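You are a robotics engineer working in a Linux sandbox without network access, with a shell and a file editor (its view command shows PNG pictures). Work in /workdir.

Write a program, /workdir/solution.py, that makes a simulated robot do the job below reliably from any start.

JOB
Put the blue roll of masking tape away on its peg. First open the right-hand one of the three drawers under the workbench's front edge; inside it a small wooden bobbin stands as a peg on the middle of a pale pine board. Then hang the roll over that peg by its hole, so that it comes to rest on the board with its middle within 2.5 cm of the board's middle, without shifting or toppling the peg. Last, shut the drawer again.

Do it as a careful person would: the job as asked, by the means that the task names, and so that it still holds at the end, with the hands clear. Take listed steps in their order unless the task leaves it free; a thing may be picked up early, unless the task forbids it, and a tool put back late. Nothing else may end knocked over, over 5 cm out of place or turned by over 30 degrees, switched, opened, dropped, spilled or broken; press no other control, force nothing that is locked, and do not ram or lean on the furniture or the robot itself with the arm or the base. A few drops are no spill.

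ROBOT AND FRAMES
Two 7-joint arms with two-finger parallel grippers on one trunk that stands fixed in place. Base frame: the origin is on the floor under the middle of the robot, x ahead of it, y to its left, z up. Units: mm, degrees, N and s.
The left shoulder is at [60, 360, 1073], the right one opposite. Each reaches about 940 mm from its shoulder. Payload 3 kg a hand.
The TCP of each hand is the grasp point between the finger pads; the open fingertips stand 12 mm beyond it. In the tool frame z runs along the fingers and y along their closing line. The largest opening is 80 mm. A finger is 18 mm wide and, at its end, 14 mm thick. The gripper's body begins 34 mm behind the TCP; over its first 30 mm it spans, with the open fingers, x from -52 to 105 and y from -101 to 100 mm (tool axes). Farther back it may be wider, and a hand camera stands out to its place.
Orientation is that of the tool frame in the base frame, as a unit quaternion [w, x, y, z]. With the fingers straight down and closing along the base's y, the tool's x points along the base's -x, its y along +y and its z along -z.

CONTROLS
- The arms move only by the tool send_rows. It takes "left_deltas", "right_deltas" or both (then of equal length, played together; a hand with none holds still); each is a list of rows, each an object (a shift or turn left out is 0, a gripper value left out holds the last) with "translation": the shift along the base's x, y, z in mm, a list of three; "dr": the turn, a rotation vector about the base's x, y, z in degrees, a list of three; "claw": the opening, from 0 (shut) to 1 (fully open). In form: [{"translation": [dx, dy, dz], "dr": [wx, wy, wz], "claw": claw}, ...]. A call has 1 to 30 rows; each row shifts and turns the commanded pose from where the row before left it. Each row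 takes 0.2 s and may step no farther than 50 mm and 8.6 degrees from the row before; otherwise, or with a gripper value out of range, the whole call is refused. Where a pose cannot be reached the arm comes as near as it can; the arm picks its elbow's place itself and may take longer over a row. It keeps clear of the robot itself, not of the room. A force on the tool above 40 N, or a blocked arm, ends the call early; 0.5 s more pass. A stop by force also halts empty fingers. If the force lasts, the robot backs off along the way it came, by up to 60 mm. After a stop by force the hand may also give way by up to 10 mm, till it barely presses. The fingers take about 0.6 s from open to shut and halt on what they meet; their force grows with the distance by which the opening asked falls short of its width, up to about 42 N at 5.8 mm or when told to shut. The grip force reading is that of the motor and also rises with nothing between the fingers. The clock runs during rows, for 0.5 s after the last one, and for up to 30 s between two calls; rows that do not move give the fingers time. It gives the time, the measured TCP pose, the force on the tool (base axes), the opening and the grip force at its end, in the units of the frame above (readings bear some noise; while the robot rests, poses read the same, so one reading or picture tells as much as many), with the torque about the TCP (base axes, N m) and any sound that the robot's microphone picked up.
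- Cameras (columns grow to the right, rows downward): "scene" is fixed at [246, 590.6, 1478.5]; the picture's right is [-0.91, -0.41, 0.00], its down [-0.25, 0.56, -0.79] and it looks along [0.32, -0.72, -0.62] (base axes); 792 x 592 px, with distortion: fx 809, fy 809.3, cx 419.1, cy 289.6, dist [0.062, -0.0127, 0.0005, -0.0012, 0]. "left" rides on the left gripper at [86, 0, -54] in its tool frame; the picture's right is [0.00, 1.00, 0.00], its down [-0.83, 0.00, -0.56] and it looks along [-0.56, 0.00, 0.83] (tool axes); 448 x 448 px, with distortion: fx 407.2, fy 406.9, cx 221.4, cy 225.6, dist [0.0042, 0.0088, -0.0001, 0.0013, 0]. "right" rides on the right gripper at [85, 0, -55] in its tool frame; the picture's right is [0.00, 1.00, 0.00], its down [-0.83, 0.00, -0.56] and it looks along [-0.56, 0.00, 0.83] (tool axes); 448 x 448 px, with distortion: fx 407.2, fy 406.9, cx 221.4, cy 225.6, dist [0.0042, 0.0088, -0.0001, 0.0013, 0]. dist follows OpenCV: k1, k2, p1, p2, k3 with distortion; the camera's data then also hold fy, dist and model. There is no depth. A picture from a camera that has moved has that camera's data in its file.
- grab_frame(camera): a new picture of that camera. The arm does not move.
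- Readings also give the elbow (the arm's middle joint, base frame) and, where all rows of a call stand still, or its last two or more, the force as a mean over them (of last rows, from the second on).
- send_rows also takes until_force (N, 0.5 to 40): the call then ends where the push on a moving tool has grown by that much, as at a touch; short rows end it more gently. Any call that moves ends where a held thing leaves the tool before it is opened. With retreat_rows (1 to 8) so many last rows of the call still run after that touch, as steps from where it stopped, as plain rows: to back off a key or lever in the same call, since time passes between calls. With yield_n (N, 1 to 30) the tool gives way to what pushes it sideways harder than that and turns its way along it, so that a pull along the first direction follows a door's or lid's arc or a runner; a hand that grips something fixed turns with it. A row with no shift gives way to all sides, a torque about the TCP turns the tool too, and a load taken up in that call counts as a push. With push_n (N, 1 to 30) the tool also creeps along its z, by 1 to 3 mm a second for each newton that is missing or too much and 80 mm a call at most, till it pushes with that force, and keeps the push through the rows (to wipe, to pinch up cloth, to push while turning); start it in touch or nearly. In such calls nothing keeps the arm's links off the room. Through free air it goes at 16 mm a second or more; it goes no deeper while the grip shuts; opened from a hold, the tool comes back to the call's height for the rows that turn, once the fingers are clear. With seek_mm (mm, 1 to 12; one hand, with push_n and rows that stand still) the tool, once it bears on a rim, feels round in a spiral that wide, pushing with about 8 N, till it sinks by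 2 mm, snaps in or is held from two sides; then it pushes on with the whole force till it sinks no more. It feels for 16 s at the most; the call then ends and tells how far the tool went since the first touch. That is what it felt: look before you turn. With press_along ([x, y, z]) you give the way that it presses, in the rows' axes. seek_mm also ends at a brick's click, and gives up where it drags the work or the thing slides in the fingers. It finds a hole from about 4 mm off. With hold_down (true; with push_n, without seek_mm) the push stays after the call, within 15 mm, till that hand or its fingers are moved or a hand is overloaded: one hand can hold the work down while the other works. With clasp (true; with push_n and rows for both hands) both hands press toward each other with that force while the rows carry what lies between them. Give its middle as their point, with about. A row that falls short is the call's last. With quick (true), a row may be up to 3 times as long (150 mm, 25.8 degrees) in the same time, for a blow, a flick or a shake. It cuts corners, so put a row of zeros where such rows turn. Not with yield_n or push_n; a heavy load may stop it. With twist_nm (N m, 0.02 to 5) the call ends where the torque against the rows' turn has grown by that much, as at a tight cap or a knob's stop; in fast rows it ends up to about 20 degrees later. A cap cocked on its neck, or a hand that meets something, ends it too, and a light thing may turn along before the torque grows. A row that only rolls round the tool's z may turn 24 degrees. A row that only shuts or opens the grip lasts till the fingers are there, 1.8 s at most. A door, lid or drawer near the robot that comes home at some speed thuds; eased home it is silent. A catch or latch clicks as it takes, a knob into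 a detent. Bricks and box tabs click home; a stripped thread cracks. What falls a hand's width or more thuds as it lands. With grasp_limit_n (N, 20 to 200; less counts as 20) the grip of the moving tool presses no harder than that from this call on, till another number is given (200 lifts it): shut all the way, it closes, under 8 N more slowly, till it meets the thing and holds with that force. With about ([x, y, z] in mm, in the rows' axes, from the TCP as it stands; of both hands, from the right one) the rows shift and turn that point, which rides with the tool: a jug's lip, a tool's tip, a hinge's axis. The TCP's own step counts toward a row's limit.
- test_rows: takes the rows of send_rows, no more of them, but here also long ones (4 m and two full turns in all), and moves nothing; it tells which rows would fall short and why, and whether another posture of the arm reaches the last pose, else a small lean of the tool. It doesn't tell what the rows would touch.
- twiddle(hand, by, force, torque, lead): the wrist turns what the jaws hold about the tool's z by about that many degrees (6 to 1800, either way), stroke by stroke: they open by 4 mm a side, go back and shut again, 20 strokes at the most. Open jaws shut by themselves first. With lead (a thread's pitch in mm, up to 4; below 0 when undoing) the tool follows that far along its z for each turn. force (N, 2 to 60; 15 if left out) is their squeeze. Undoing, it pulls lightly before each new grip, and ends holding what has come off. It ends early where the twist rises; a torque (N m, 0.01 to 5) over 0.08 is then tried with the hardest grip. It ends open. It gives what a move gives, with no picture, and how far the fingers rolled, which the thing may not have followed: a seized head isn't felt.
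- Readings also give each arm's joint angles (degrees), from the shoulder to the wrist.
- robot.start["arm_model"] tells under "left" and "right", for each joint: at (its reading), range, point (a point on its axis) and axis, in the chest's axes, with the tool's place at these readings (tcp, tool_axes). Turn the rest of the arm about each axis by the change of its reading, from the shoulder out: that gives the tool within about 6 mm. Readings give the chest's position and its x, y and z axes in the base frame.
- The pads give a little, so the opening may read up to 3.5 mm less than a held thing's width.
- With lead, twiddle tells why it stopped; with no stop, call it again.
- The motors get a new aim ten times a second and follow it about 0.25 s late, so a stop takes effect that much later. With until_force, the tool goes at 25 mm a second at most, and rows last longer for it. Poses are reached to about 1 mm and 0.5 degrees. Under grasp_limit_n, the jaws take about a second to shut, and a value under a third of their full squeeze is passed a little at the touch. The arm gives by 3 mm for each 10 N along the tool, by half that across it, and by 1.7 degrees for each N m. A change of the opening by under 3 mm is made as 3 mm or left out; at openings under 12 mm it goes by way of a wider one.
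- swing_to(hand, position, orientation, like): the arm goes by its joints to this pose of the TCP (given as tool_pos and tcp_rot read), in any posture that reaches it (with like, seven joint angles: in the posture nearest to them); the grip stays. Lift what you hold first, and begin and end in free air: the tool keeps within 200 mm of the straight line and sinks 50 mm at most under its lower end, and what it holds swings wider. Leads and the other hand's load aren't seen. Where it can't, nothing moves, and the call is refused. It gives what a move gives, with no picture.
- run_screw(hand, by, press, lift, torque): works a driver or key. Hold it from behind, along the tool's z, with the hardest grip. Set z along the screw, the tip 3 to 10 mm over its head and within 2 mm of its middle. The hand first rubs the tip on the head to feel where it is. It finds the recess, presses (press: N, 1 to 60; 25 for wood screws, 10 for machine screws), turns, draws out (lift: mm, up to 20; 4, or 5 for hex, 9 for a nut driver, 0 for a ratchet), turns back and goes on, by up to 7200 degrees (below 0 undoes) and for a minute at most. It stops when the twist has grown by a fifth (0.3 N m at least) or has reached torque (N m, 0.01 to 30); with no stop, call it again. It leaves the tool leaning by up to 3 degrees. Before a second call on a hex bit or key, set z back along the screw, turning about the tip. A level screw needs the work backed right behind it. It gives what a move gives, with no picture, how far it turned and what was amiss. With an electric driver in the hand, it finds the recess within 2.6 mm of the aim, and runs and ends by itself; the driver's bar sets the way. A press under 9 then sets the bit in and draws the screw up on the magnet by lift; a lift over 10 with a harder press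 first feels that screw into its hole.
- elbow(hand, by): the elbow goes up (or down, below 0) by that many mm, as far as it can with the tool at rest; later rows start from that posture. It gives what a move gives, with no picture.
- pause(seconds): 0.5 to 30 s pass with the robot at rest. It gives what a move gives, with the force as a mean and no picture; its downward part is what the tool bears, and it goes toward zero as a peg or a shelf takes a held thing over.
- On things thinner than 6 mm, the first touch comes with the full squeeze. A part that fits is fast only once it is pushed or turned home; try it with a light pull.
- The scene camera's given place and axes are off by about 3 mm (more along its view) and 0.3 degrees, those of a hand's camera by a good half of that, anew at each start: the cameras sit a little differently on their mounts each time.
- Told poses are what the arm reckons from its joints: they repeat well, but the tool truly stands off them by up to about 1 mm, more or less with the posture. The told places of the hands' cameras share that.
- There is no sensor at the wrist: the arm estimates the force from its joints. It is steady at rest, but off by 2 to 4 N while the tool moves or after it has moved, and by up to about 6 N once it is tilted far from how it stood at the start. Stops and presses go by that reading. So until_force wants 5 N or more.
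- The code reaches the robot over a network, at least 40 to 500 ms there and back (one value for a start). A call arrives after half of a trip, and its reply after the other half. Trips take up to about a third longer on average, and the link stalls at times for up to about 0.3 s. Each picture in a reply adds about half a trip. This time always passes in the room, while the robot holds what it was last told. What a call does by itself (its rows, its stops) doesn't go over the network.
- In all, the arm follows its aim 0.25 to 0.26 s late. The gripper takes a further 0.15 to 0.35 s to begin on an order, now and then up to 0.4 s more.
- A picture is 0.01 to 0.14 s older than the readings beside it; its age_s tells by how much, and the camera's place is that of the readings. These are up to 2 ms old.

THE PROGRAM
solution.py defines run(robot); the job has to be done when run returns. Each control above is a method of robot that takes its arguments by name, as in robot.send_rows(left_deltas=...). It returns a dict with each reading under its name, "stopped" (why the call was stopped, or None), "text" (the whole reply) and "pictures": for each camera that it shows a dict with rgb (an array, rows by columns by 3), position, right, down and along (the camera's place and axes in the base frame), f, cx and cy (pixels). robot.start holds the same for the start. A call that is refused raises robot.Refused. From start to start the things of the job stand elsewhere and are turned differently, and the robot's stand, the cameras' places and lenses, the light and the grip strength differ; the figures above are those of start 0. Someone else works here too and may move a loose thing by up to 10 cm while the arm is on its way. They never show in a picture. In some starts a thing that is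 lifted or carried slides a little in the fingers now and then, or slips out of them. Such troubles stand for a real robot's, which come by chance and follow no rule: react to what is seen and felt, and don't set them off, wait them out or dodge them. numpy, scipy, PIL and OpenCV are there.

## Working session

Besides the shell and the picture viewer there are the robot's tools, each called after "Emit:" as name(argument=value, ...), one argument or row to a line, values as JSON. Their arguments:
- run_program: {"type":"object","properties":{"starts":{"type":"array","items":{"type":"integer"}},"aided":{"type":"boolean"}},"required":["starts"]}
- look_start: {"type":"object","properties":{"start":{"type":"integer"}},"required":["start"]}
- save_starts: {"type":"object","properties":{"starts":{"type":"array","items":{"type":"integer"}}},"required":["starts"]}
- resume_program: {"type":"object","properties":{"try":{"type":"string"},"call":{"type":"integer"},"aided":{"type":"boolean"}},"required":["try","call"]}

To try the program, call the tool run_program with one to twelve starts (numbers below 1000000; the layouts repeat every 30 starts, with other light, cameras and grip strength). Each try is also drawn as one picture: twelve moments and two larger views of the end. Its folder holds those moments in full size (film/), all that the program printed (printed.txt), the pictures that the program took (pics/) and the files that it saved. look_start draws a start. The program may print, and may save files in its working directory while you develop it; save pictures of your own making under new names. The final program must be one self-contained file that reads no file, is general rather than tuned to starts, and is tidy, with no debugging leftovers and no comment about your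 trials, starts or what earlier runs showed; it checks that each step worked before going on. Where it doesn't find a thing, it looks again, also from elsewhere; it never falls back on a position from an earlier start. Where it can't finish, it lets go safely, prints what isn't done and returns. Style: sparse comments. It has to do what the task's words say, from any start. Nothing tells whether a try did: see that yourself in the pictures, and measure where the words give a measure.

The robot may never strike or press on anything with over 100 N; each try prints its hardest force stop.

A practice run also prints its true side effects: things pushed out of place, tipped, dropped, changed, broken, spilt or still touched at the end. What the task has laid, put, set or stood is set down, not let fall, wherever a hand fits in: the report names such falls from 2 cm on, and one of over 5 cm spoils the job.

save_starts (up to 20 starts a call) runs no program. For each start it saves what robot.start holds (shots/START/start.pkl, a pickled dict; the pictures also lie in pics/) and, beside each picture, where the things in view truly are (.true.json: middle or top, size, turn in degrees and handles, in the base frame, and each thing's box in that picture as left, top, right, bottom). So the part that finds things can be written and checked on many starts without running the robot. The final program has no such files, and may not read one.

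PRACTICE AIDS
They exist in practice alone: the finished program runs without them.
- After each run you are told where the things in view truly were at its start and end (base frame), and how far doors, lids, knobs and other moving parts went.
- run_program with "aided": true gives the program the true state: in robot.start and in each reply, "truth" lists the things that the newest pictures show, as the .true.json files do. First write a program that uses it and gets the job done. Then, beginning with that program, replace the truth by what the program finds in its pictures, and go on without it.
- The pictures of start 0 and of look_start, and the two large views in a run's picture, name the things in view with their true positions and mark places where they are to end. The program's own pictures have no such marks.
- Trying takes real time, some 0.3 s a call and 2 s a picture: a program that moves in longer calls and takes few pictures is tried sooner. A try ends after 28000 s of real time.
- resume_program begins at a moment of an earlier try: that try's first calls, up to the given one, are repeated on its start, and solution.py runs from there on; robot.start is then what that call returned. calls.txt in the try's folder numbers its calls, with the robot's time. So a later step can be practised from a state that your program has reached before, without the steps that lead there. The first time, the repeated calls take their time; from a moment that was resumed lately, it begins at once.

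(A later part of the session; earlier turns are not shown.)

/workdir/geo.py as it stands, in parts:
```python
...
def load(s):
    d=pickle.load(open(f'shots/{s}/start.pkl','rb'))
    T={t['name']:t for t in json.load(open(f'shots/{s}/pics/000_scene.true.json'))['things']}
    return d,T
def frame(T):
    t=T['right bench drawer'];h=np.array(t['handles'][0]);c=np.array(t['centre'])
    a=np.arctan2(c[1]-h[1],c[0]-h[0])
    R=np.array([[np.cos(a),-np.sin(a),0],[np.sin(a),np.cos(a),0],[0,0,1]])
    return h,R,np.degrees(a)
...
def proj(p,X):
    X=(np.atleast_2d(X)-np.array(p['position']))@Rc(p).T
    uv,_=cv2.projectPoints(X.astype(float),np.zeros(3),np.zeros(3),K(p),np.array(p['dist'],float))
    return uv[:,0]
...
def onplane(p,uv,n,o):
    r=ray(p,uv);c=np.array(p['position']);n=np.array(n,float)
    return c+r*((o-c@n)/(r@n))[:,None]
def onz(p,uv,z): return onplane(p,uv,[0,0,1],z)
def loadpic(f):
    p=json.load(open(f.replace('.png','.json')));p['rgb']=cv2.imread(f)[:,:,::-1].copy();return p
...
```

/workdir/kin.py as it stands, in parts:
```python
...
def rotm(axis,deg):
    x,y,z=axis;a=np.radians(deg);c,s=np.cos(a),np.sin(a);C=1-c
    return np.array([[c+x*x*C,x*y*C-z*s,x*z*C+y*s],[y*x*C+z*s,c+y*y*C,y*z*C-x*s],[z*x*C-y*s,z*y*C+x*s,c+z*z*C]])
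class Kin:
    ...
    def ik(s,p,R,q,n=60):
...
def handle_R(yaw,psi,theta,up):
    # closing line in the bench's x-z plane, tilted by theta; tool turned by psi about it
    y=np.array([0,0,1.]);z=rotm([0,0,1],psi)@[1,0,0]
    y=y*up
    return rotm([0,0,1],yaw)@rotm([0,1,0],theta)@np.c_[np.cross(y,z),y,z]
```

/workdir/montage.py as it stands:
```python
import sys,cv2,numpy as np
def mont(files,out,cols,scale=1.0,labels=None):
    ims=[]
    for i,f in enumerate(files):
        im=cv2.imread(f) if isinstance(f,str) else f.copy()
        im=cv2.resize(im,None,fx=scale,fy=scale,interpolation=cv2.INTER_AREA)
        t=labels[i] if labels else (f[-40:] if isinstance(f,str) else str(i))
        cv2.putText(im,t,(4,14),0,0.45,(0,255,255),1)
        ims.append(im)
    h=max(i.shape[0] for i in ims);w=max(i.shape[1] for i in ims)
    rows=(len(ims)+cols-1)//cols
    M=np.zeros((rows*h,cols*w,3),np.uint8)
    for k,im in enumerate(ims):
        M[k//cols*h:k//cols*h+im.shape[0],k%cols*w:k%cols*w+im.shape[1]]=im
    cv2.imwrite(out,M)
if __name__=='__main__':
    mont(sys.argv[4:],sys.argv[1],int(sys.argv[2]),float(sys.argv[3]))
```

```bash
cd /workdir; cat > base_exp.py <<'E'
def quat(R): return np.roll(Rot.from_matrix(R).as_quat(),1).tolist()
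def mat(q): return Rot.from_quat(np.roll(q,-1)).as_matrix()
DOWN=np.diag([-1.,1,-1])
class Arm:
    def __init__(s,robot,hand):
        s.r=robot;s.h=hand;s.last=robot.start
        if 'arm_model' in robot.start: s.k=Kin(robot.start['arm_model'][hand],np.array(robot.start['chest position']))
    p=property(lambda s:np.array(s.last[s.h+'_tool_pos']))
    R=property(lambda s:mat(s.last[s.h+'_tcp_rot']))
    q=property(lambda s:np.array(s.last[s.h+'_joint angles']))
    def show(s,t):
        l=s.last;h=s.h
        print(t,l['clock'],l[h+'_tool_pos'],'F',l[h+'_contact_force'],'T',l[h+'_torque'],'w',l[h+'_grip_width'],l[h+'_gripper_force'],'q',l[h+'_joint angles'],l['stopped'])
    def rows(s,rows,**kw):
        s.last=s.r.send_rows(**{s.h+'_deltas':rows},**kw);s.show('rows');return s.last
    def go(s,p,R=None,claw=None,step=40,turn=7,**kw):
        d=np.array(p)-s.p;w=np.zeros(3) if R is None else Rot.from_matrix(R@s.R.T).as_rotvec(degrees=True)
        n=int(max(1,np.ceil(np.linalg.norm(d)/step),np.ceil(np.linalg.norm(w)/turn)))
        row={'translation':(d/n).tolist(),'dr':(w/n).tolist()}
        if claw is not None: row['claw']=claw
        while n>0:
            s.rows([row]*min(n,30),**kw);n-=30
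            if s.last['stopped']: break
    def swing(s,p,R,like=None):
        kw={} if like is None else {'like':[float(x) for x in like]}
        s.last=s.r.swing_to(hand=s.h,position=[float(x) for x in p],orientation=quat(R),**kw);s.show('swing')
def truth(rep,words=('drawer','tape','bobbin','pine')):
    T={t['name']:t for t in rep.get('truth',[])}
    for n,t in T.items():
        if words is None or any(w in n for w in words): print('   ',t)
    return T
E
cat > exp1.py <<'E'
def run(robot):
    print(type(robot.start['truth']))
    T=truth(robot.start)
    t=T['right bench drawer'];h=np.array(t['handles'][0]);c=np.array(t['centre'])
    yaw=np.degrees(np.arctan2(c[1]-h[1],c[0]-h[0]));B=rotm([0,0,1],yaw)
    L=Arm(robot,'left');Rr=Arm(robot,'right')
    Rr.go([480,-450,1150])
    print(Rr.last['text'],Rr.last.keys(),Rr.last['pictures'].keys())
    L.go([420,60,1100]);robot.grab_frame(camera='left')
    R=handle_R(yaw,0,5,1)
    p=h+B@[-130,0,100]
    L.swing(p,R,L.k.ik(p,R,[40,67,-3,84,-132,63,71]))
    print(L.last['text'])
    robot.grab_frame(camera='left');robot.grab_frame(camera='scene')
    L.go(h+B@[-80,0,7],R,claw=.5)
    robot.grab_frame(camera='left')
    L.go(h+B@[0,0,0],R,step=15,until_force=10)
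    print(L.last['text'])
    robot.grab_frame(camera='left');robot.grab_frame(camera='scene')
    L.rows([{'claw':0}])
    L.go(h+B@[-80,0,0],R,step=10)
    for x,th in ((-140,20),(-200,30),(-260,35),(-330,35)):
        L.go(h+B@[x,0,0],handle_R(yaw,0,th,1),step=15)
    robot.grab_frame(camera='left');truth(robot.grab_frame(camera='scene'),None)
    L.rows([{'claw':.5}])
    L.go(L.p-L.R[:,2]*40)
    L.go(L.p+[0,0,250])
    L.swing(h+B@[-150,0,250],B@DOWN,robot.start['left_joint angles'])
    truth(robot.grab_frame(camera='left'),None);truth(robot.grab_frame(camera='scene'),None)
    L.go(h+B@[-270,0,200])
    truth(robot.grab_frame(camera='left'))
E
cat kin.py base_exp.py exp1.py > solution.py
```

```text
(no output)
```

Emit:
run_program(
  starts=[17],
  aided=true,
)

```text
start 17: the program ran to its end; ended at 33 s after 27 calls; force stops 0; side effects: none; picture: runs/003_start17/film.png
truly, at the start (base frame, mm): right bench drawer middle [926.0, -12.0, 708.0], slid to 0.0 (shut 0.0, open 359.0); masking tape middle [897.0, 135.0, 868.0], turned -70.0 degrees
truly, at the end (base frame, mm): right bench drawer middle [598.0, -24.0, 708.0], slid to 328.1 (shut 0.0, open 359.0); masking tape middle [897.0, 135.0, 868.0], turned -70.0 degrees; pine shelf blank middle [619.0, -134.0, 684.0], turned 2.0 degrees; beech bobbin middle [619.0, -134.0, 715.0], turned -88.0 degrees; cork block middle [537.0, 13.0, 689.0], turned -89.0 degrees; cork block middle [605.0, 17.0, 689.0], turned -91.0 degrees; cork block middle [533.0, 134.0, 689.0], turned -90.0 degrees; cork block middle [601.0, 137.0, 689.0], turned -89.0 degrees
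truly, parts that move: right bench drawer slides from 0 (shut) to 359 (open) mm: 0 at the start, 0 to 328.1 on the way, 328.1 at the end; second screw thread slides from 0 (shut) to 12 (open) mm: 0 at the start, 0 to 0 on the way, 0 at the end; second brass screw turns from 0 (shut) to 2160 (open) degrees: 0 at the start, 0 to 0 on the way, 0 at the end
.3, 145.6, -77.7, 48.0, 38.1] None
swing 31.3 [563.1, -25.6, 967.8] F [-1.0, 0.8, -1.6] T [-0.1, -0.05, -0.22] w 39.6 0.1 q [37.7, 20.8, -0.3, 106.1, 0.3, 53.1, 39.3] None
    {'name': 'right bench drawer', 'centre': [598.0, -24.0, 708.0], 'handles': [[385.0, -32.0, 718.0]], 'moves': 'slides', 'axis': [-1.0, -0.04, 0.0], 'now': 328.1, 'shut_open': [0.0, 359.0]}
    {'name': 'masking tape', 'centre': [897.0, 135.0, 868.0], 'size': [112.0, 112.0, 25.0], 'yaw': -70.0, 'tilt': 0, 'foot_top_z': [856.0, 881.0]}
    {'name': 'pine shelf blank', 'centre': [619.0, -134.0, 684.0], 'size': [190.0, 130.0, 25.0], 'yaw': 2.0, 'tilt': 0, 'foot_top_z': [672.0, 697.0]}
    {'name': 'beech bobbin', 'centre': [619.0, -134.0, 715.0], 'size': [30.0, 30.0, 36.0], 'yaw': -88.0, 'tilt': 0, 'foot_top_z': [697.0, 733.0]}
    {'name': 'cork block', 'centre': [601.0, 137.0, 689.0], 'size': [110.0, 60.0, 35.0], 'yaw': -89.0, 'tilt': 0, 'foot_top_z': [672.0, 707.0]}
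    {'name': 'right bench drawer', 'centre': [598.0, -24.0, 708.0], 'handles': [[385.0, -32.0, 718.0]], 'moves': 'slides', 'axis': [-1.0, -0.04, 0.0], 'now': 328.1, 'shut_open': [0.0, 359.0]}
    {'name': 'masking tape', 'centre': [897.0, 135.0, 868.0], 'size': [112.0, 112.0, 25.0], 'yaw': -70.0, 'tilt': 0, 'foot_top_z': [856.0, 881.0]}
    {'name': 'pine shelf blank', 'centre': [619.0, -134.0, 684.0], 'size': [190.0, 130.0, 25.0], 'yaw': 2.0, 'tilt': 0, 'foot_top_z': [672.0, 697.0]}
    {'name': 'beech bobbin', 'centre': [619.0, -134.0, 715.0], 'size': [30.0, 30.0, 36.0], 'yaw': -88.0, 'tilt': 0, 'foot_top_z': [697.0, 733.0]}
    {'name': 'cork block', 'centre': [601.0, 137.0, 689.0], 'size': [110.0, 60.0, 35.0], 'yaw': -89.0, 'tilt': 0, 'foot_top_z': [672.0, 707.0]}
rows 33.1 [443.3, -29.7, 918.7] F [0.3, 0.8, 0.7] T [-0.11, -0.03, -0.14] w 39.6 0.1 q [42.7, 12.1, 2.8, 127.7, -0.8, 40.1, 48.2] None
    {'name': 'right bench drawer', 'centre': [598.0, -24.0, 708.0], 'handles': [[385.0, -32.0, 718.0]], 'moves': 'slides', 'axis': [-1.0, -0.04, 0.0], 'now': 328.1, 'shut_open': [0.0, 359.0]}
    {'name': 'masking tape', 'centre': [897.0, 135.0, 868.0], 'size': [112.0, 112.0, 25.0], 'yaw': -70.0, 'tilt': 0, 'foot_top_z': [856.0, 881.0]}
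    {'name': 'pine shelf blank', 'centre': [619.0, -134.0, 684.0], 'size': [190.0, 130.0, 25.0], 'yaw': 2.0, 'tilt': 0, 'foot_top_z': [672.0, 697.0]}
    {'name': 'beech bobbin', 'centre': [619.0, -134.0, 715.0], 'size': [30.0, 30.0, 36.0], 'yaw': -88.0, 'tilt': 0, 'foot_top_z': [697.0, 733.0]}
```

```bash
cd /workdir; ls -R runs/003_start17 | head -80; cut -c1-260 runs/003_start17/printed.txt | head -90; cat runs/003_start17/calls.txt | cut -c1-150
```

```text
runs/003_start17:
calls.txt
film
film.png
pics
printed.txt
solution.py

runs/003_start17/film:
00_0s.png
01_7s.png
02_8s.png
03_8s.png
04_13s.png
05_13s.png
06_19s.png
07_24s.png
08_31s.png
09_31s.png
10_32s.png
11_33s.png

runs/003_start17/pics:
000_left.json
000_left.png
000_right.json
000_right.png
000_scene.json
000_scene.png
003_left.json
003_left.png
006_left.json
006_left.png
007_scene.json
007_scene.png
009_left.json
009_left.png
012_left.json
012_left.png
013_scene.json
013_scene.png
021_left.json
021_left.png
022_scene.json
022_scene.png
028_left.json
028_left.png
029_scene.json
029_scene.png
031_left.json
031_left.png
<class 'list'>
    {'name': 'right bench drawer', 'centre': [926.0, -12.0, 708.0], 'handles': [[713.0, -20.0, 718.0]], 'moves': 'slides', 'axis': [-1.0, -0.04, 0.0], 'now': 0.0, 'shut_open': [0.0, 359.0]}
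    {'name': 'masking tape', 'centre': [897.0, 135.0, 868.0], 'size': [112.0, 112.0, 25.0], 'yaw': -70.0, 'tilt': 0, 'foot_top_z': [856.0, 881.0]}
rows 1.8 [479.7, -449.5, 1150.3] F [0.6, -0.4, -0.5] T [0.06, 0.1, 0.0] w 79.9 0.1 q [-3.0, -23.7, -7.9, 131.2, -3.2, 72.2, -9.3] None
clock: 1.8
left_tool_pos: [486.5, 192.1, 1076.1]
left_tcp_rot: [0.0, 0.0, 1.0, 0.0]
left_contact_force: [0.5, -1.0, -0.5]
left_torque: [0.12, 0.05, 0.04]
left_grip_width: 79.9
left_gripper_force: 0.0
left_joint angles: [12.2, -15.7, 8.9, 134.8, 2.7, 60.7, 19.3]
left_elbow: [50.9, 349.1, 1399.0]
right_tool_pos: [479.7, -449.5, 1150.3]
right_tcp_rot: [0.001, 0.0, 1.0, 0.001]
right_contact_force: [0.6, -0.4, -0.5]
right_torque: [0.06, 0.1, 0.0]
right_grip_width: 79.9
right_gripper_force: 0.1
right_joint angles: [-3.0, -23.7, -7.9, 131.2, -3.2, 72.2, -9.3]
right_elbow: [7.0, -368.9, 1394.9]
right joints allow a turn about the tool's z of: [140.0, -250.0]
chest position: [0.2, 0.2, 1072.8]
chest axes: [[1.0, -0.0001, -0.0002], [0.0001, 1.0, -0.0002], [0.0002, 0.0002, 1.0]] dict_keys(['stopped', 'text', 'clock', 'left_tool_pos', 'left_tcp_rot', 'left_contact_force', 'left_torque', 'left_grip_width', 'left_gripper_force', 'left_joint angles', 'lef
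rows 3.4 [420.5, 59.2, 1099.6] F [-0.3, 0.3, -1.6] T [-0.07, 0.09, -0.18] w 79.9 0.0 q [18.9, -15.6, 19.5, 130.4, 5.6, 64.5, 35.3] None
swing 7.5 [583.2, -25.0, 817.3] F [1.2, 2.2, -2.8] T [0.03, -0.19, -0.31] w 79.9 0.0 q [48.0, 42.9, 0.7, 116.3, -125.9, 72.8, 72.9] None
clock: 7.5
left_tool_pos: [583.2, -25.0, 817.3]
left_tcp_rot: [0.468, 0.51, 0.53, 0.489]
left_contact_force: [1.2, 2.2, -2.8]
left_torque: [0.03, -0.19, -0.31]
left_grip_width: 79.9
left_gripper_force: 0.0
left_joint angles: [48.0, 42.9, 0.7, 116.3, -125.9, 72.8, 72.9]
left_elbow: [243.9, 154.0, 1248.1]
right_tool_pos: [479.7, -449.5, 1150.2]
right_tcp_rot: [0.0, 0.0, 1.0, 0.0]
right_contact_force: [0.3, -0.7, -1.2]
right_torque: [0.17, -0.04, -0.04]
right_grip_width: 79.9
right_gripper_force: 0.1
right_joint angles: [-3.0, -23.7, -7.8, 131.2, -3.3, 72.3, -9.2]
right_elbow: [7.8, -368.1, 1395.0]
chest position: [-0.0, -0.0, 1072.8]
chest axes: [[1.0, 0.0, 0.0], [0.0, 1.0, 0.0], [0.0, 0.0, 1.0]]
rows 9.0 [632.2, -22.9, 726.4] F [0.3, 0.1, -3.8] T [-0.07, -0.4, -0.35] w 40.0 0.0 q [45.2, 59.6, -0.7, 100.3, -129.9, 70.9, 75.0] None
rows 13.2 [713.7, -19.8, 717.5] F [1.8, 1.2, -2.3] T [0.04, -0.24, -0.32] w 40.0 0.0 q [40.4, 67.6, -2.6, 84.2, -132.8, 63.0, 71.3] None
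clock: 13.2
left_tool_pos: [713.7, -19.8, 717.5]
left_tcp_rot: [0.47, 0.512, 0.53, 0.487]
left_contact_force: [1.8, 1.2, -2.3]
left_torque: [0.04, -0.24, -0.32]
left_grip_width: 40.0
left_gripper_force: 0.0
left_joint angles: [40.4, 67.6, -2.6, 84.2, -132.8, 63.0, 71.3]
left_elbow: [309.1, 153.0, 1116.9]
right_tool_pos: [479.6, -449.5, 1150.3]
right_tcp_rot: [0.0, 0.0, 1.0, 0.0]
right_contact_force: [1.4, -0.1, -0.1]
right_torque: [0.15, 0.07, -0.07]
right_grip_width: 79.9
right_gripper_force: 0.1
right_joint angles: [-3.0, -23.7, -7.8, 131.2, -3.3, 72.3, -9.2]
right_elbow: [7.9, -368.0, 1395.2]
left joints allow a turn about the tool's z of: [290.0, -70.0]
chest position: [-0.1, -0.0, 1072.8]
chest axes: [[1.0, 0.0, 0.0001], [0.0, 1.0, 0.0], [-0.0001, 0.0, 1.0]]
rows 14.9 [713.7, -19.9, 718.0] F [1.2, 1.9, 0.3] T [-0.05, -0.32, -0.52] w 9.6 36.9 q [40.4, 67.6, -2.6, 84.2, -132.8, 63.1, 71.4] None
rows 17.3 [637.2, -22.2, 718.0] F [9.8, -1.2, -2.9] T [0.07, -0.38, -0.38] w 9.6 37.0 q [45.2, 61.3, -1.1, 98.5, -129.8, 70.9, 75.3] None
rows 18.9 [573.7, -24.9, 718.6] F [11.1, -1.4, -2.9] T [0.05, -0.51, -0.26] w 9.6 37.0 q [43.3, 51.8, 3.3, 109.2, -125.1, 60.0, 71.9] None
rows 20.5 [513.7, -26.7, 719.0] F [8.3, 1.6, 0.7] T [-0.02, -0.34, -0.33] w 9.6 37.7 q [42.5, 46.0, 6.8, 116.7, -120.2, 54.1, 69.9] None
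rows 22.1 [454.9, -29.0, 719.4] F [10.3, 4.8, 5.2] T [-0.21, -0.4, -0.33] w 9.6 37.1 q [43.5, 42.3, 9.9, 122.9, -115.8, 53.0, 69.9] None
rows 23.8 [383.9, -31.7, 719.2] F [12.5, 10.1, 11.9] T [-0.15, -0.36, -0.39] w 9.6 37.7 q [47.6, 40.2, 13.7, 129.1, -111.0, 58.2, 73.2] None
    {'name': 'right bench drawer', 'centre': [598.0, -24.0, 708.0], 'handles': [[385.0, -32.0, 718.0]], 'moves': 'slides', 'axis': [-1.0, -0.04, 0.0], 'now': 328.1, 'shut_open': [0.0, 359.0]}
    {'name': 'masking tape', 'centre': [897.0, 135.0, 868.0], 'size': [112.0, 112.0, 25.0], 'yaw': -70.0, 'tilt': 0, 'foot_top_z': [856.0, 881.0]}
    {'name': 'pine shelf blank', 'centre': [619.0, -134.0, 684.0], 'size': [190.0, 130.0, 25.0], 'yaw': 2.0, 'tilt': 0, 'foot_top_z': [672.0, 697.0]}
    {'name': 'beech bobbin', 'centre': [619.0, -134.0, 715.0], 'size': [30.0, 30.0, 36.0], 'yaw': -88.0, 'tilt': 0, 'foot_top_z': [697.0, 733.0]}
    {'name': 'cork block', 'centre': [601.0, 137.0, 689.0], 'size': [110.0, 60.0, 35.0], 'yaw': -89.0, 'tilt': 0, 'foot_top_z': [672.0, 707.0]}
rows 25.8 [383.9, -31.6, 719.1] F [1.3, 1.4, -2.1] T [0.09, -0.22, -0.4] w 39.6 0.0 q [47.6, 40.2, 13.6, 129.1, -111.0, 58.1, 73.2] None
rows 26.6 [343.7, -35.8, 737.3] F [0.9, 1.6, -1.4] T [-0.13, -0.07, -0.36] w 39.6 0.0 q [49.3, 36.3, 16.5, 133.2, -106.7, 59.1, 72.4] None
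rows 28.6 [343.1, -35.2, 987.3] F [0.2, 0.5, -3.5] T [-0.17, -0.45, -0.3] w 39.6 0.0 q [44.6, -5.9, 21.3, 145.6, -77.7, 48.0, 38.1] None
swing 31.3 [563.1, -25.6, 967.8] F [-1.0, 0.8, -1.6] T [-0.1, -0.05, -0.22] w 39.6 0.1 q [37.7, 20.8, -0.3, 106.1, 0.3, 53.1, 39.3] None
    {'name': 'right bench drawer', 'centre': [598.0, -24.0, 708.0], 'handles': [[385.0, -32.0, 718.0]], 'moves': 'slides', 'axis': [-1.0, -0.04, 0.0], 'now': 328.1, 'shut_open': [0.0, 359.0]}
    {'name': 'masking tape', 'centre': [897.0, 135.0, 868.0], 'size': [112.0, 112.0, 25.0], 'yaw': -70.0, 'tilt': 0, 'foot_top_z': [856.0, 881.0]}
    {'name': 'pine shelf blank', 'centre': [619.0, -134.0, 684.0], 'size': [190.0, 130.0, 25.0], 'yaw': 2.0, 'tilt': 0, 'foot_top_z': [672.0, 697.0]}
    {'name': 'beech bobbin', 'centre': [619.0, -134.0, 715.0], 'size': [30.0, 30.0, 36.0], 'yaw': -88.0, 'tilt': 0, 'foot_top_z': [697.0, 733.0]}
    {'name': 'cork block', 'centre': [601.0, 137.0, 689.0], 'size': [110.0, 60.0, 35.0], 'yaw': -89.0, 'tilt': 0, 'foot_top_z': [672.0, 707.0]}
    {'name': 'right bench drawer', 'centre': [598.0, -24.0, 708.0], 'handles': [[385.0, -32.0, 718.0]], 'moves': 'slides', 'axis': [-1.0, -0.04, 0.0], 'now': 328.1, 'shut_open': [0.0, 359.0]}
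    {'name': 'masking tape', 'centre': [897.0, 135.0, 868.0], 'size': [112.0, 112.0, 25.0], 'yaw': -70.0, 'tilt': 0, 'foot_top_z': [856.0, 881.0]}
    {'name': 'pine shelf blank', 'centre': [619.0, -134.0, 684.0], 'size': [190.0, 130.0, 25.0], 'yaw': 2.0, 'tilt': 0, 'foot_top_z': [672.0, 697.0]}
1 1.8 s send_rows
2 3.4 s send_rows
3 3.5 s grab_frame
4 7.5 s swing_to
5 7.6 s grab_frame
6 7.8 s grab_frame
7 9.0 s send_rows
8 9.2 s grab_frame
9 13.2 s send_rows
10 13.3 s grab_frame
11 13.4 s grab_frame
12 14.9 s send_rows
13 17.3 s send_rows
14 18.9 s send_rows
15 20.5 s send_rows
16 22.1 s send_rows
17 23.8 s send_rows
18 23.9 s grab_frame
19 24.1 s grab_frame
20 25.8 s send_rows
21 26.6 s send_rows
22 28.6 s send_rows
23 31.3 s swing_to
24 31.4 s grab_frame
25 31.6 s grab_frame
26 33.1 s send_rows
27 33.2 s grab_frame
```

View /workdir/runs/003_start17/film.png

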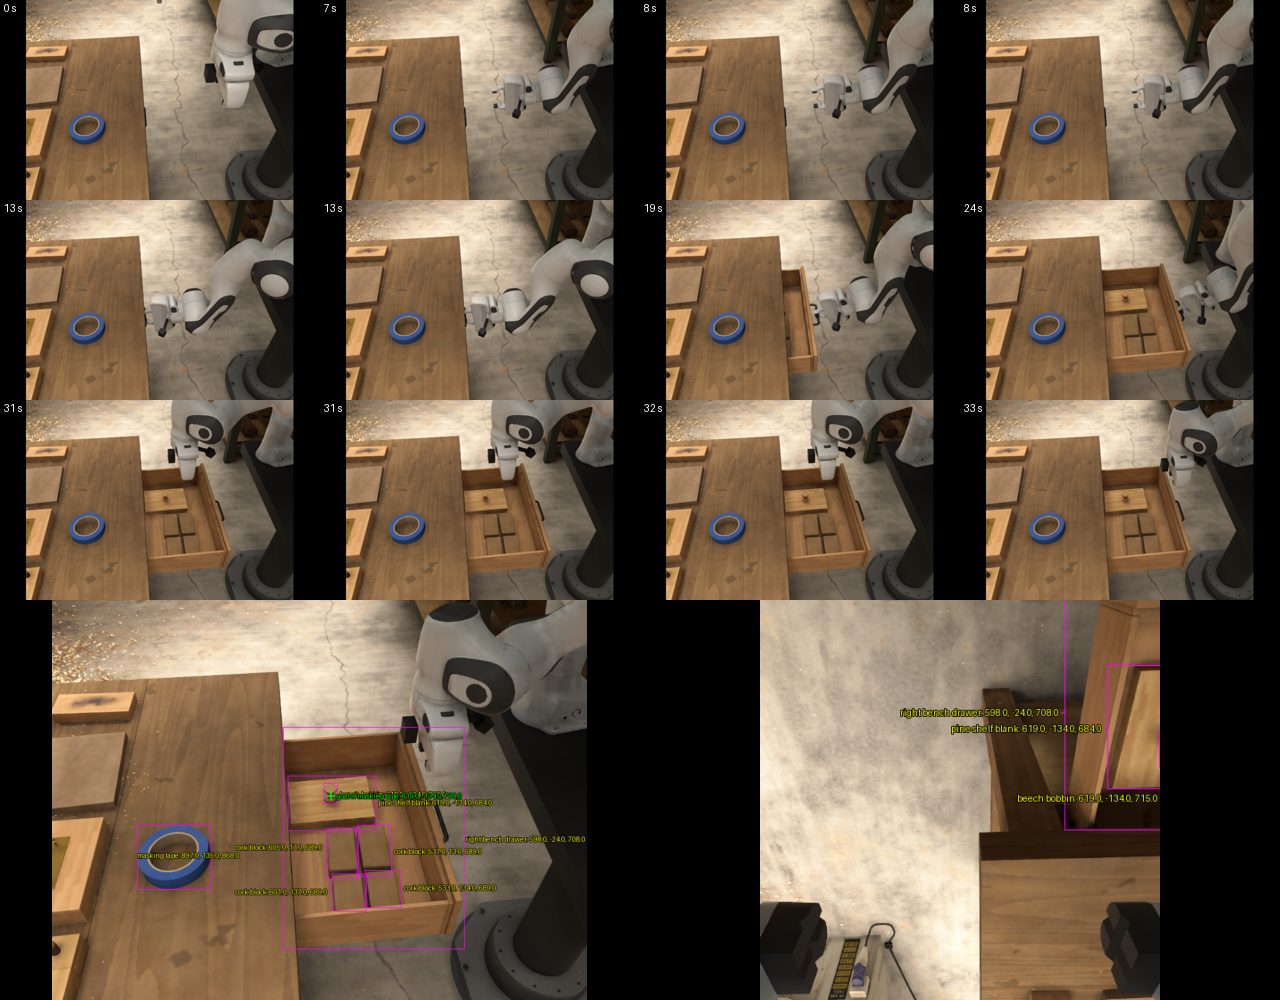

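```bash
cd /workdir; P=runs/003_start17/pics; python3 montage.py v/a.png 4 1 $P/003_left.png $P/006_left.png $P/009_left.png $P/012_left.png $P/021_left.png $P/028_left.png $P/031_left.png;  python3 montage.py v/b.png 2 1 $P/013_scene.png $P/022_scene.png $P/029_scene.png $P/007_scene.png
```

```text
(no output)
```

View /workdir/v/a.png

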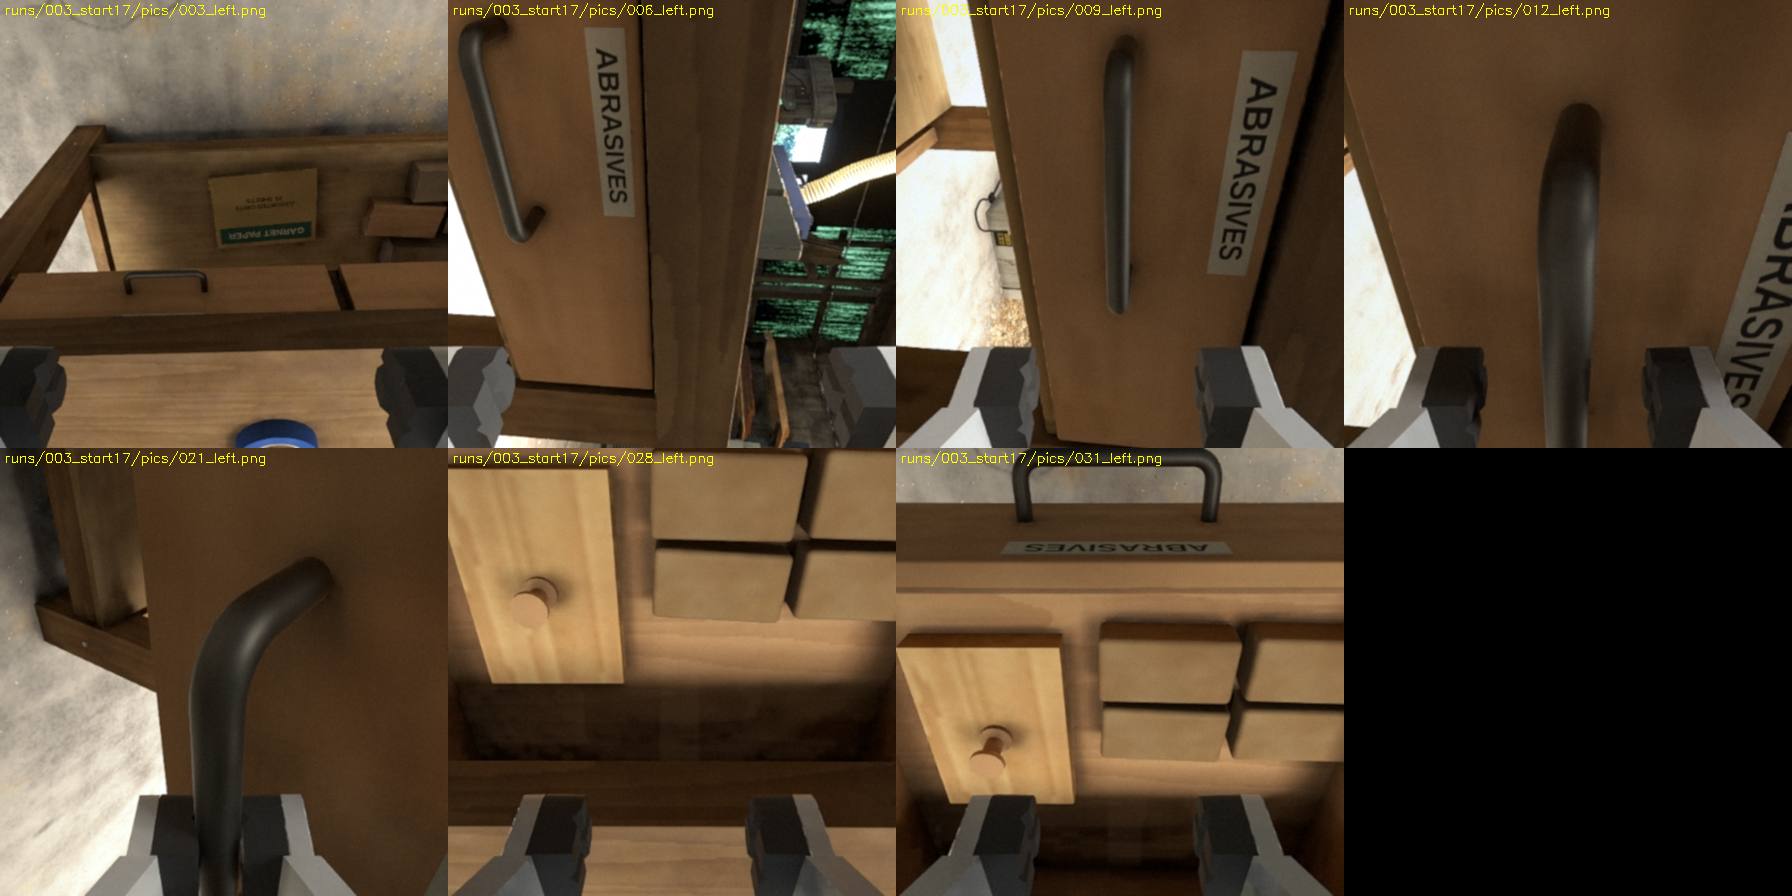

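View /workdir/v/b.png

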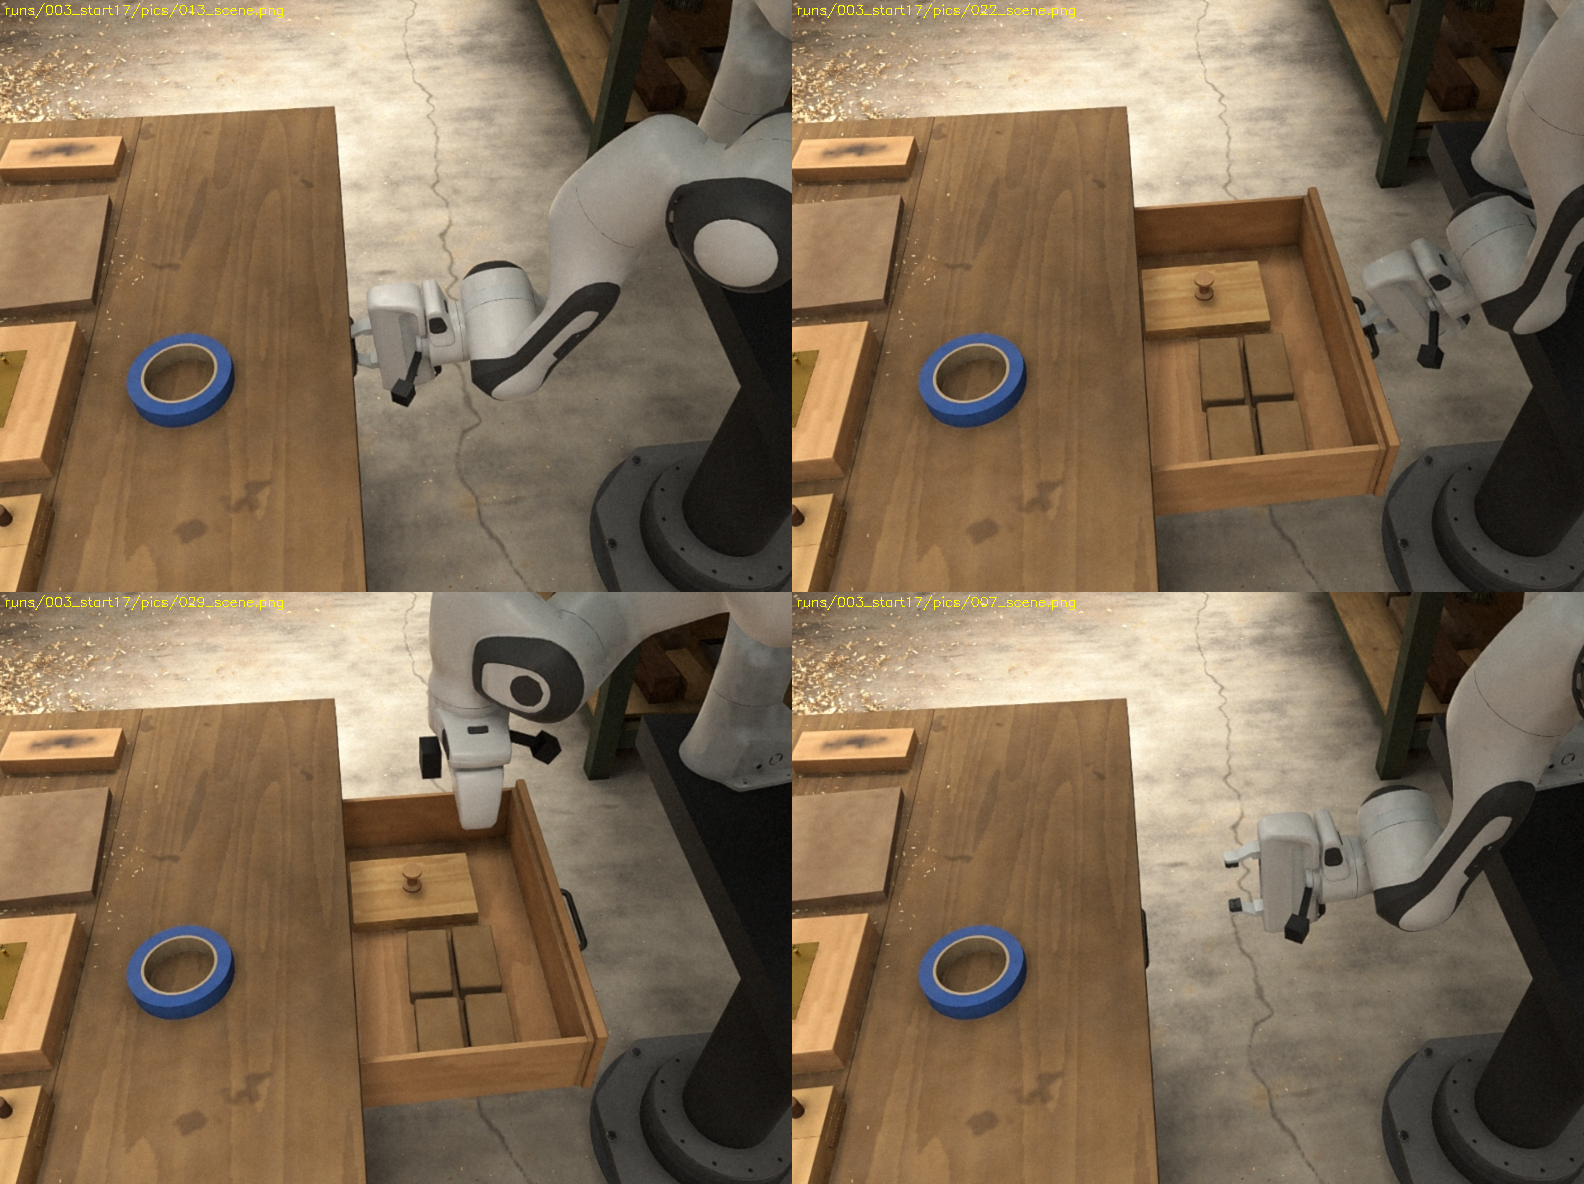

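```bash
cd /workdir; python3 -c "
from geo import *
d,T=load(17);h,R,a=frame(T);ho=h-328.1*R[:,0]
P='runs/003_start17/pics/'
p=loadpic(P+'009_left.png');n=R[:,0]
print('face',(onplane(p,[[72,0],[161,436],[444,130],[345,440],[346,51],[402,52],[349,274],[311,273]],n,n@h+33)-h)@R)
p=loadpic(P+'006_left.png');n=R[:,0]
print('face',(onplane(p,[[0,150],[80,380],[204,388],[137,28],[176,28],[186,216],[157,215]],n,n@h+33)-h)@R)
print('top',(onplane(p,[[194,0],[207,440],[336,0],[294,440]],n,n@h-6)-h)@R)
p=loadpic(P+'031_left.png')
print('face',(onplane(p,[[224,54],[224,114],[128,69],[313,69]],n,n@ho+33)-ho)@R)
for z in (60,65,70,75): print(z,(onz(p,[[224,114],[224,141],[224,146],[224,170]],h[2]+z)-ho)@R)
p=loadpic(P+'029_scene.png')
for z in (60,70): print((onz(p,np.array([[343,801],[343,806],[508,793],[516,780],[526,781],[596,1039],[606,1037],[358,1047],[358,1055],[580,1036],[590,1042]])-[0,592],h[2]+z)-ho)@R)
print((onz(p,np.array([[635,718],[740,978]])-[0,592],740)),onplane(p,np.array([[635,750],[740,978]])-[0,592],[1,0,0],150))
d,T=load(7);p=d['pictures']['right'];t=T['masking tape']
X,Y=np.meshgrid(np.arange(-80,80,.2),np.arange(-80,80,.2))
uv=proj(p,np.stack([X+t['centre'][0],Y+t['centre'][1],X*0+t['foot_top_z'][1]],-1).reshape(-1,3)).reshape(*X.shape,2).astype(np.float32)
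a=cv2.remap(p['rgb'][:,:,::-1],uv[...,0],uv[...,1],cv2.INTER_CUBIC)
b=cv2.resize(cv2.imread(P+'031_left.png')[250:350,50:150],None,fx=8,fy=8,interpolation=cv2.INTER_CUBIC)
cv2.imwrite('v/a.png',np.hstack([a,b]))
"
```

```text
face [[  33.    71.4  -59.1]
 [  33.  -235.4  -52.1]
 [  33.    25.2   89.2]
 [  33.  -216.2   89. ]
 [  33.    55.    44.8]
 [  33.    54.9   65.3]
 [  33.   -55.    64.7]
 [  33.   -55.9   45.1]]
face [[  33.   -13.7  -48.3]
 [  33.  -240.1  -43.9]
 [  33.  -238.2   70.8]
 [  33.    54.7   44.9]
 [  33.    54.9   64.5]
 [  33.   -55.5   63.9]
 [  33.   -55.7   44.8]]
top [[  -6.    70.5   79.7]
 [  -6.  -251.6   77.6]
 [  -6.    70.7  134.1]
 [  -6.  -240.4  148.3]]
face [[ 33.    3.4 -53.9]
 [ 33.    2.9  74.4]
 [ 33.  -57.   -9.9]
 [ 33.   58.8  -9.5]]
60 [[37.9  3.  60. ]
 [52.   3.  60. ]
 [54.7  3.  60. ]
 [68.3  3.1 60. ]]
65 [[36.2  2.9 65. ]
 [49.9  3.  65. ]
 [52.5  3.  65. ]
 [65.9  3.1 65. ]]
70 [[34.5  2.9 70. ]
 [47.8  3.  70. ]
 [50.4  3.  70. ]
 [63.4  3.  70. ]]
75 [[32.8  2.9 75. ]
 [45.8  2.9 75. ]
 [48.3  2.9 75. ]
 [60.9  3.  75. ]]
[[ 327.1 -230.1   60. ]
 [ 327.7 -218.2   60. ]
 [  64.5 -218.8   60. ]
 [  45.3 -249.    60. ]
 [  29.7 -244.6   60. ]
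 [  49.   234.6   60. ]
 [  36.4  233.3   60. ]
 [ 330.7  212.8   60. ]
 [ 331.3  223.4   60. ]
 [  66.7  228.6   60. ]
 [  57.1  237.8   60. ]]
[[ 326.9 -218.5   70. ]
 [ 327.5 -206.8   70. ]
 [  67.6 -207.3   70. ]
 [  48.7 -237.2   70. ]
 [  33.3 -232.8   70. ]
 [  52.3  240.3   70. ]
 [  39.9  239.    70. ]
 [ 330.5  218.8   70. ]
 [ 331.1  229.2   70. ]
 [  69.8  234.3   70. ]
 [  60.4  243.5   70. ]]
[[ 179.6 -483.7  740. ]
 [ 202.3  104.7  740. ]] [[ 150.  -514.3  641.8]
 [ 150.    42.6  648.2]]
```

View /workdir/v/a.png

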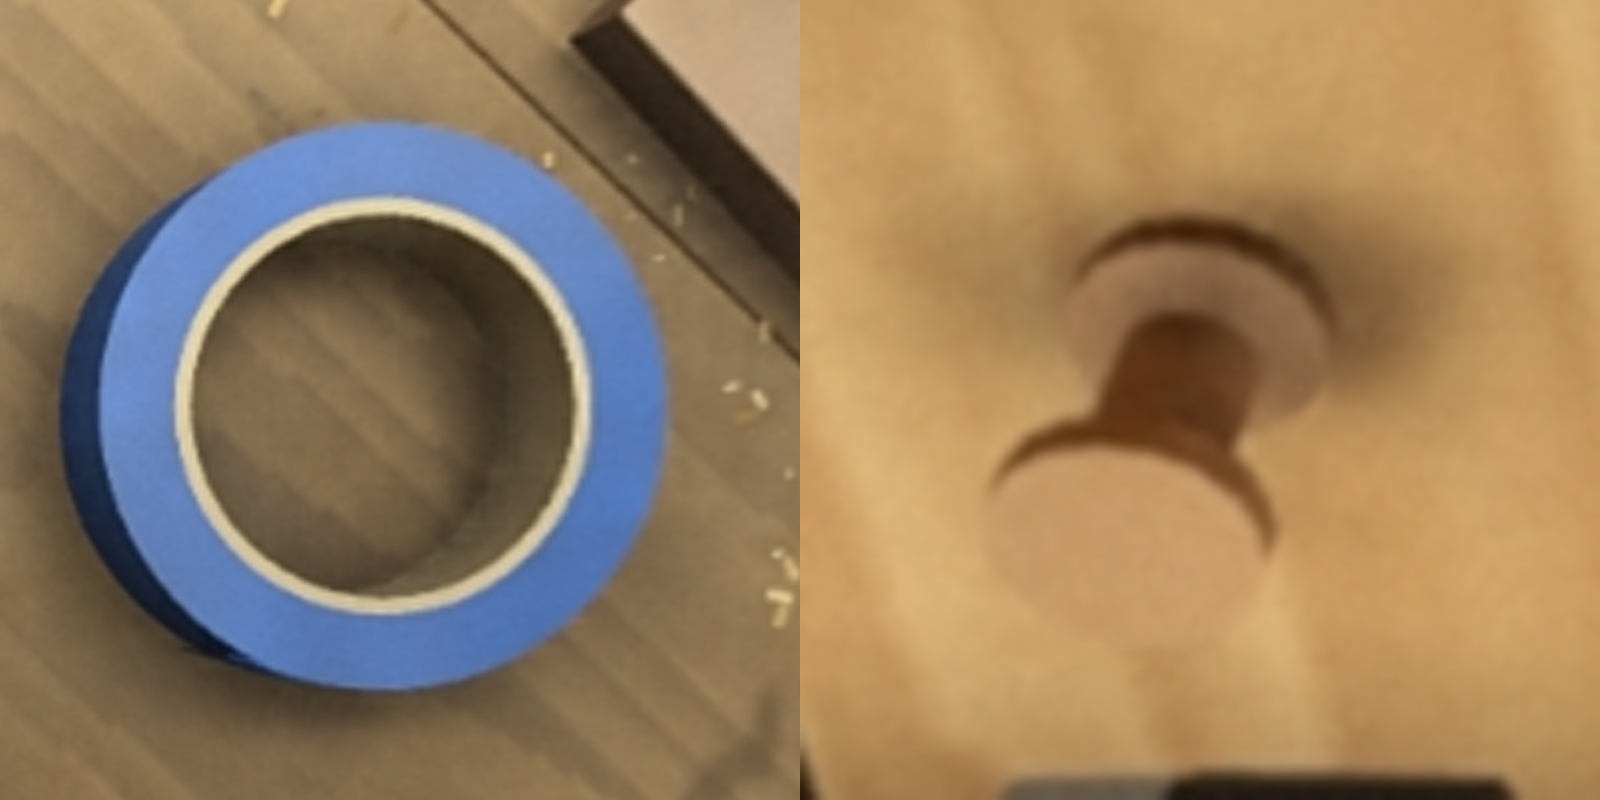

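```bash
cd /workdir; python3 -c "
from geo import *;from montage import mont
ims=[]
for s in (5,10,17,26,20,25):
    d,T=load(s);p=d['pictures']['scene']
    if s==17: p=loadpic('runs/003_start17/pics/029_scene.png')
    im=np.clip(p['rgb'][:,:,::-1]*2.,0,255).astype(np.uint8)
    for z in (740,690):
        uv=proj(p,[[-210,-500,z],[150,-500,z],[150,0,z],[150,500,z],[-210,500,z]])
        if s in (20,25): uv=uv[2:]
        elif s!=26: uv=uv[:3]
        cv2.polylines(im,[uv.round().astype(np.int32)],False,(0,0,255),1)
    ims.append(im)
mont(ims,'v/a.png',3,.8)
"
```

```text
(no output)
```

View /workdir/v/a.png

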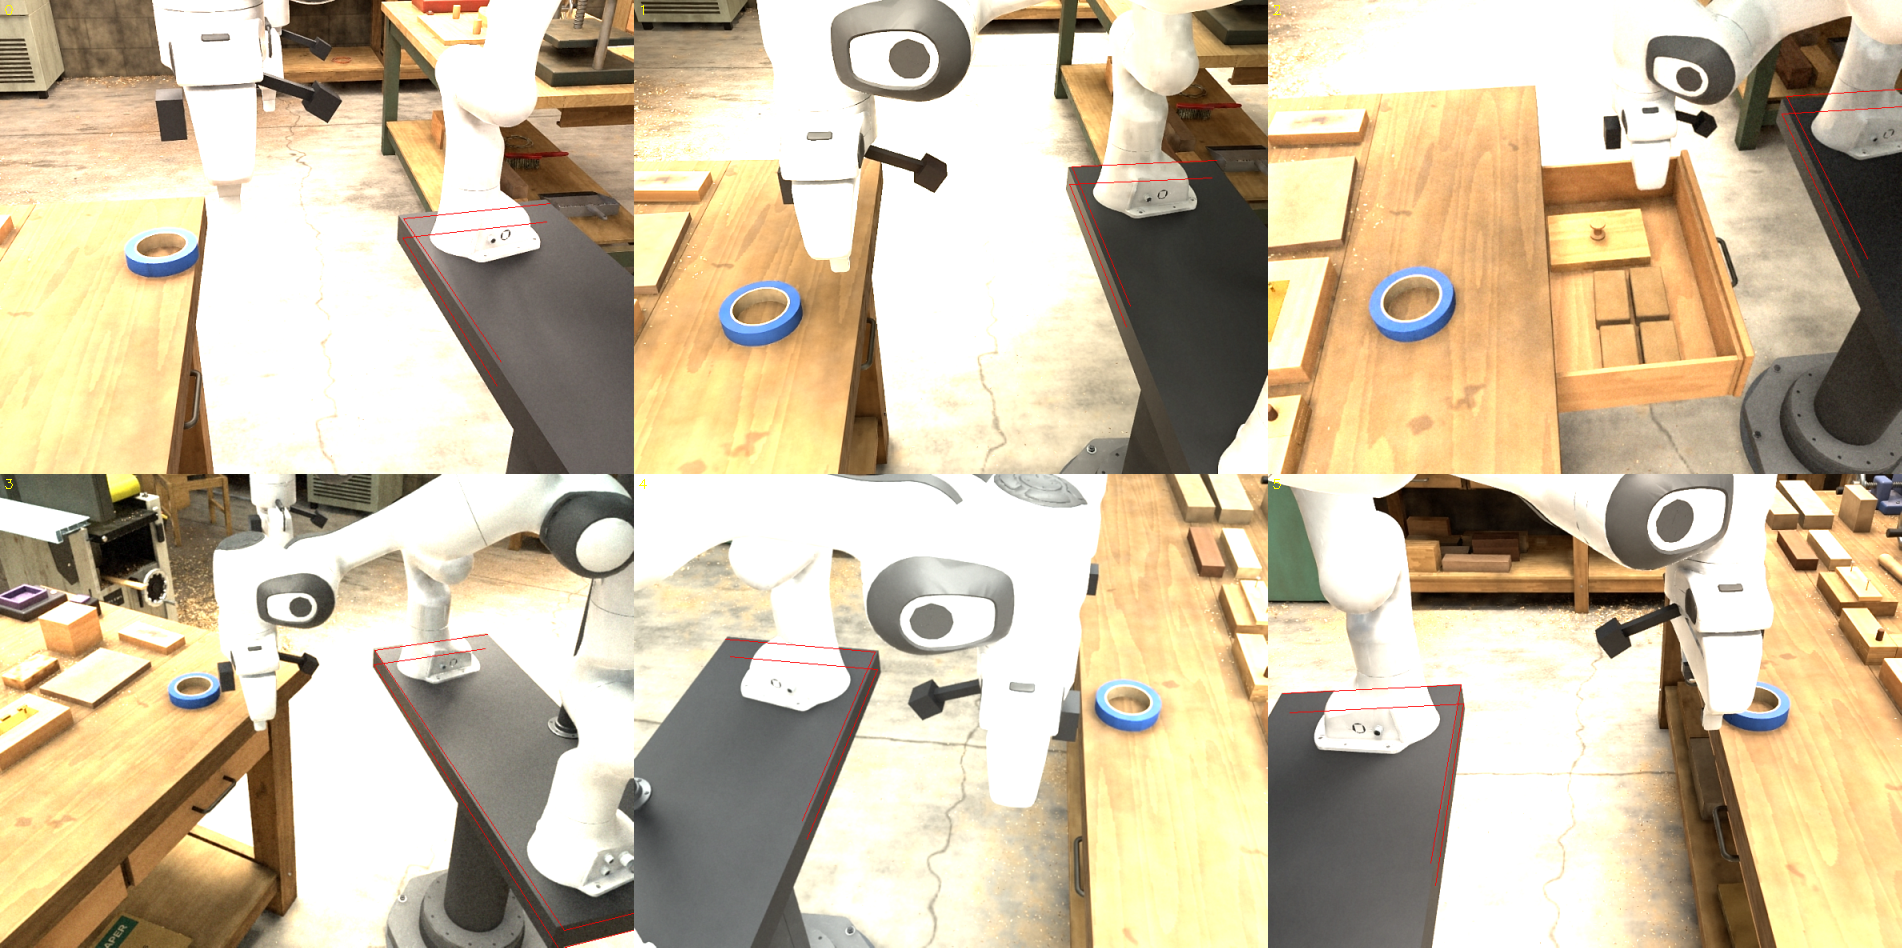

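```bash
cd /workdir; python3 -c "
from geo import *;from montage import mont
ims=[]
for s in (5,10,17,26,20,25,6,4,29,16):
    d,T=load(s);p=d['pictures']['scene']
    if s==17: p=loadpic('runs/003_start17/pics/029_scene.png')
    X,Y=np.meshgrid(np.arange(100,280,1.),np.arange(-540,540,1.))
    uv=proj(p,np.stack([X,Y,X*0+740],-1).reshape(-1,3)).reshape(*X.shape,2).astype(np.float32)
    a=cv2.remap(np.clip(p['rgb'][:,:,::-1]*2.5,0,255).astype(np.uint8),uv[...,0],uv[...,1],cv2.INTER_CUBIC)
    a[::4,50]=(0,0,255);a[::4,80]=(0,255,0)
    ims.append(a)
mont(ims,'v/a.png',10,.9)
"
```

```text
(no output)
```

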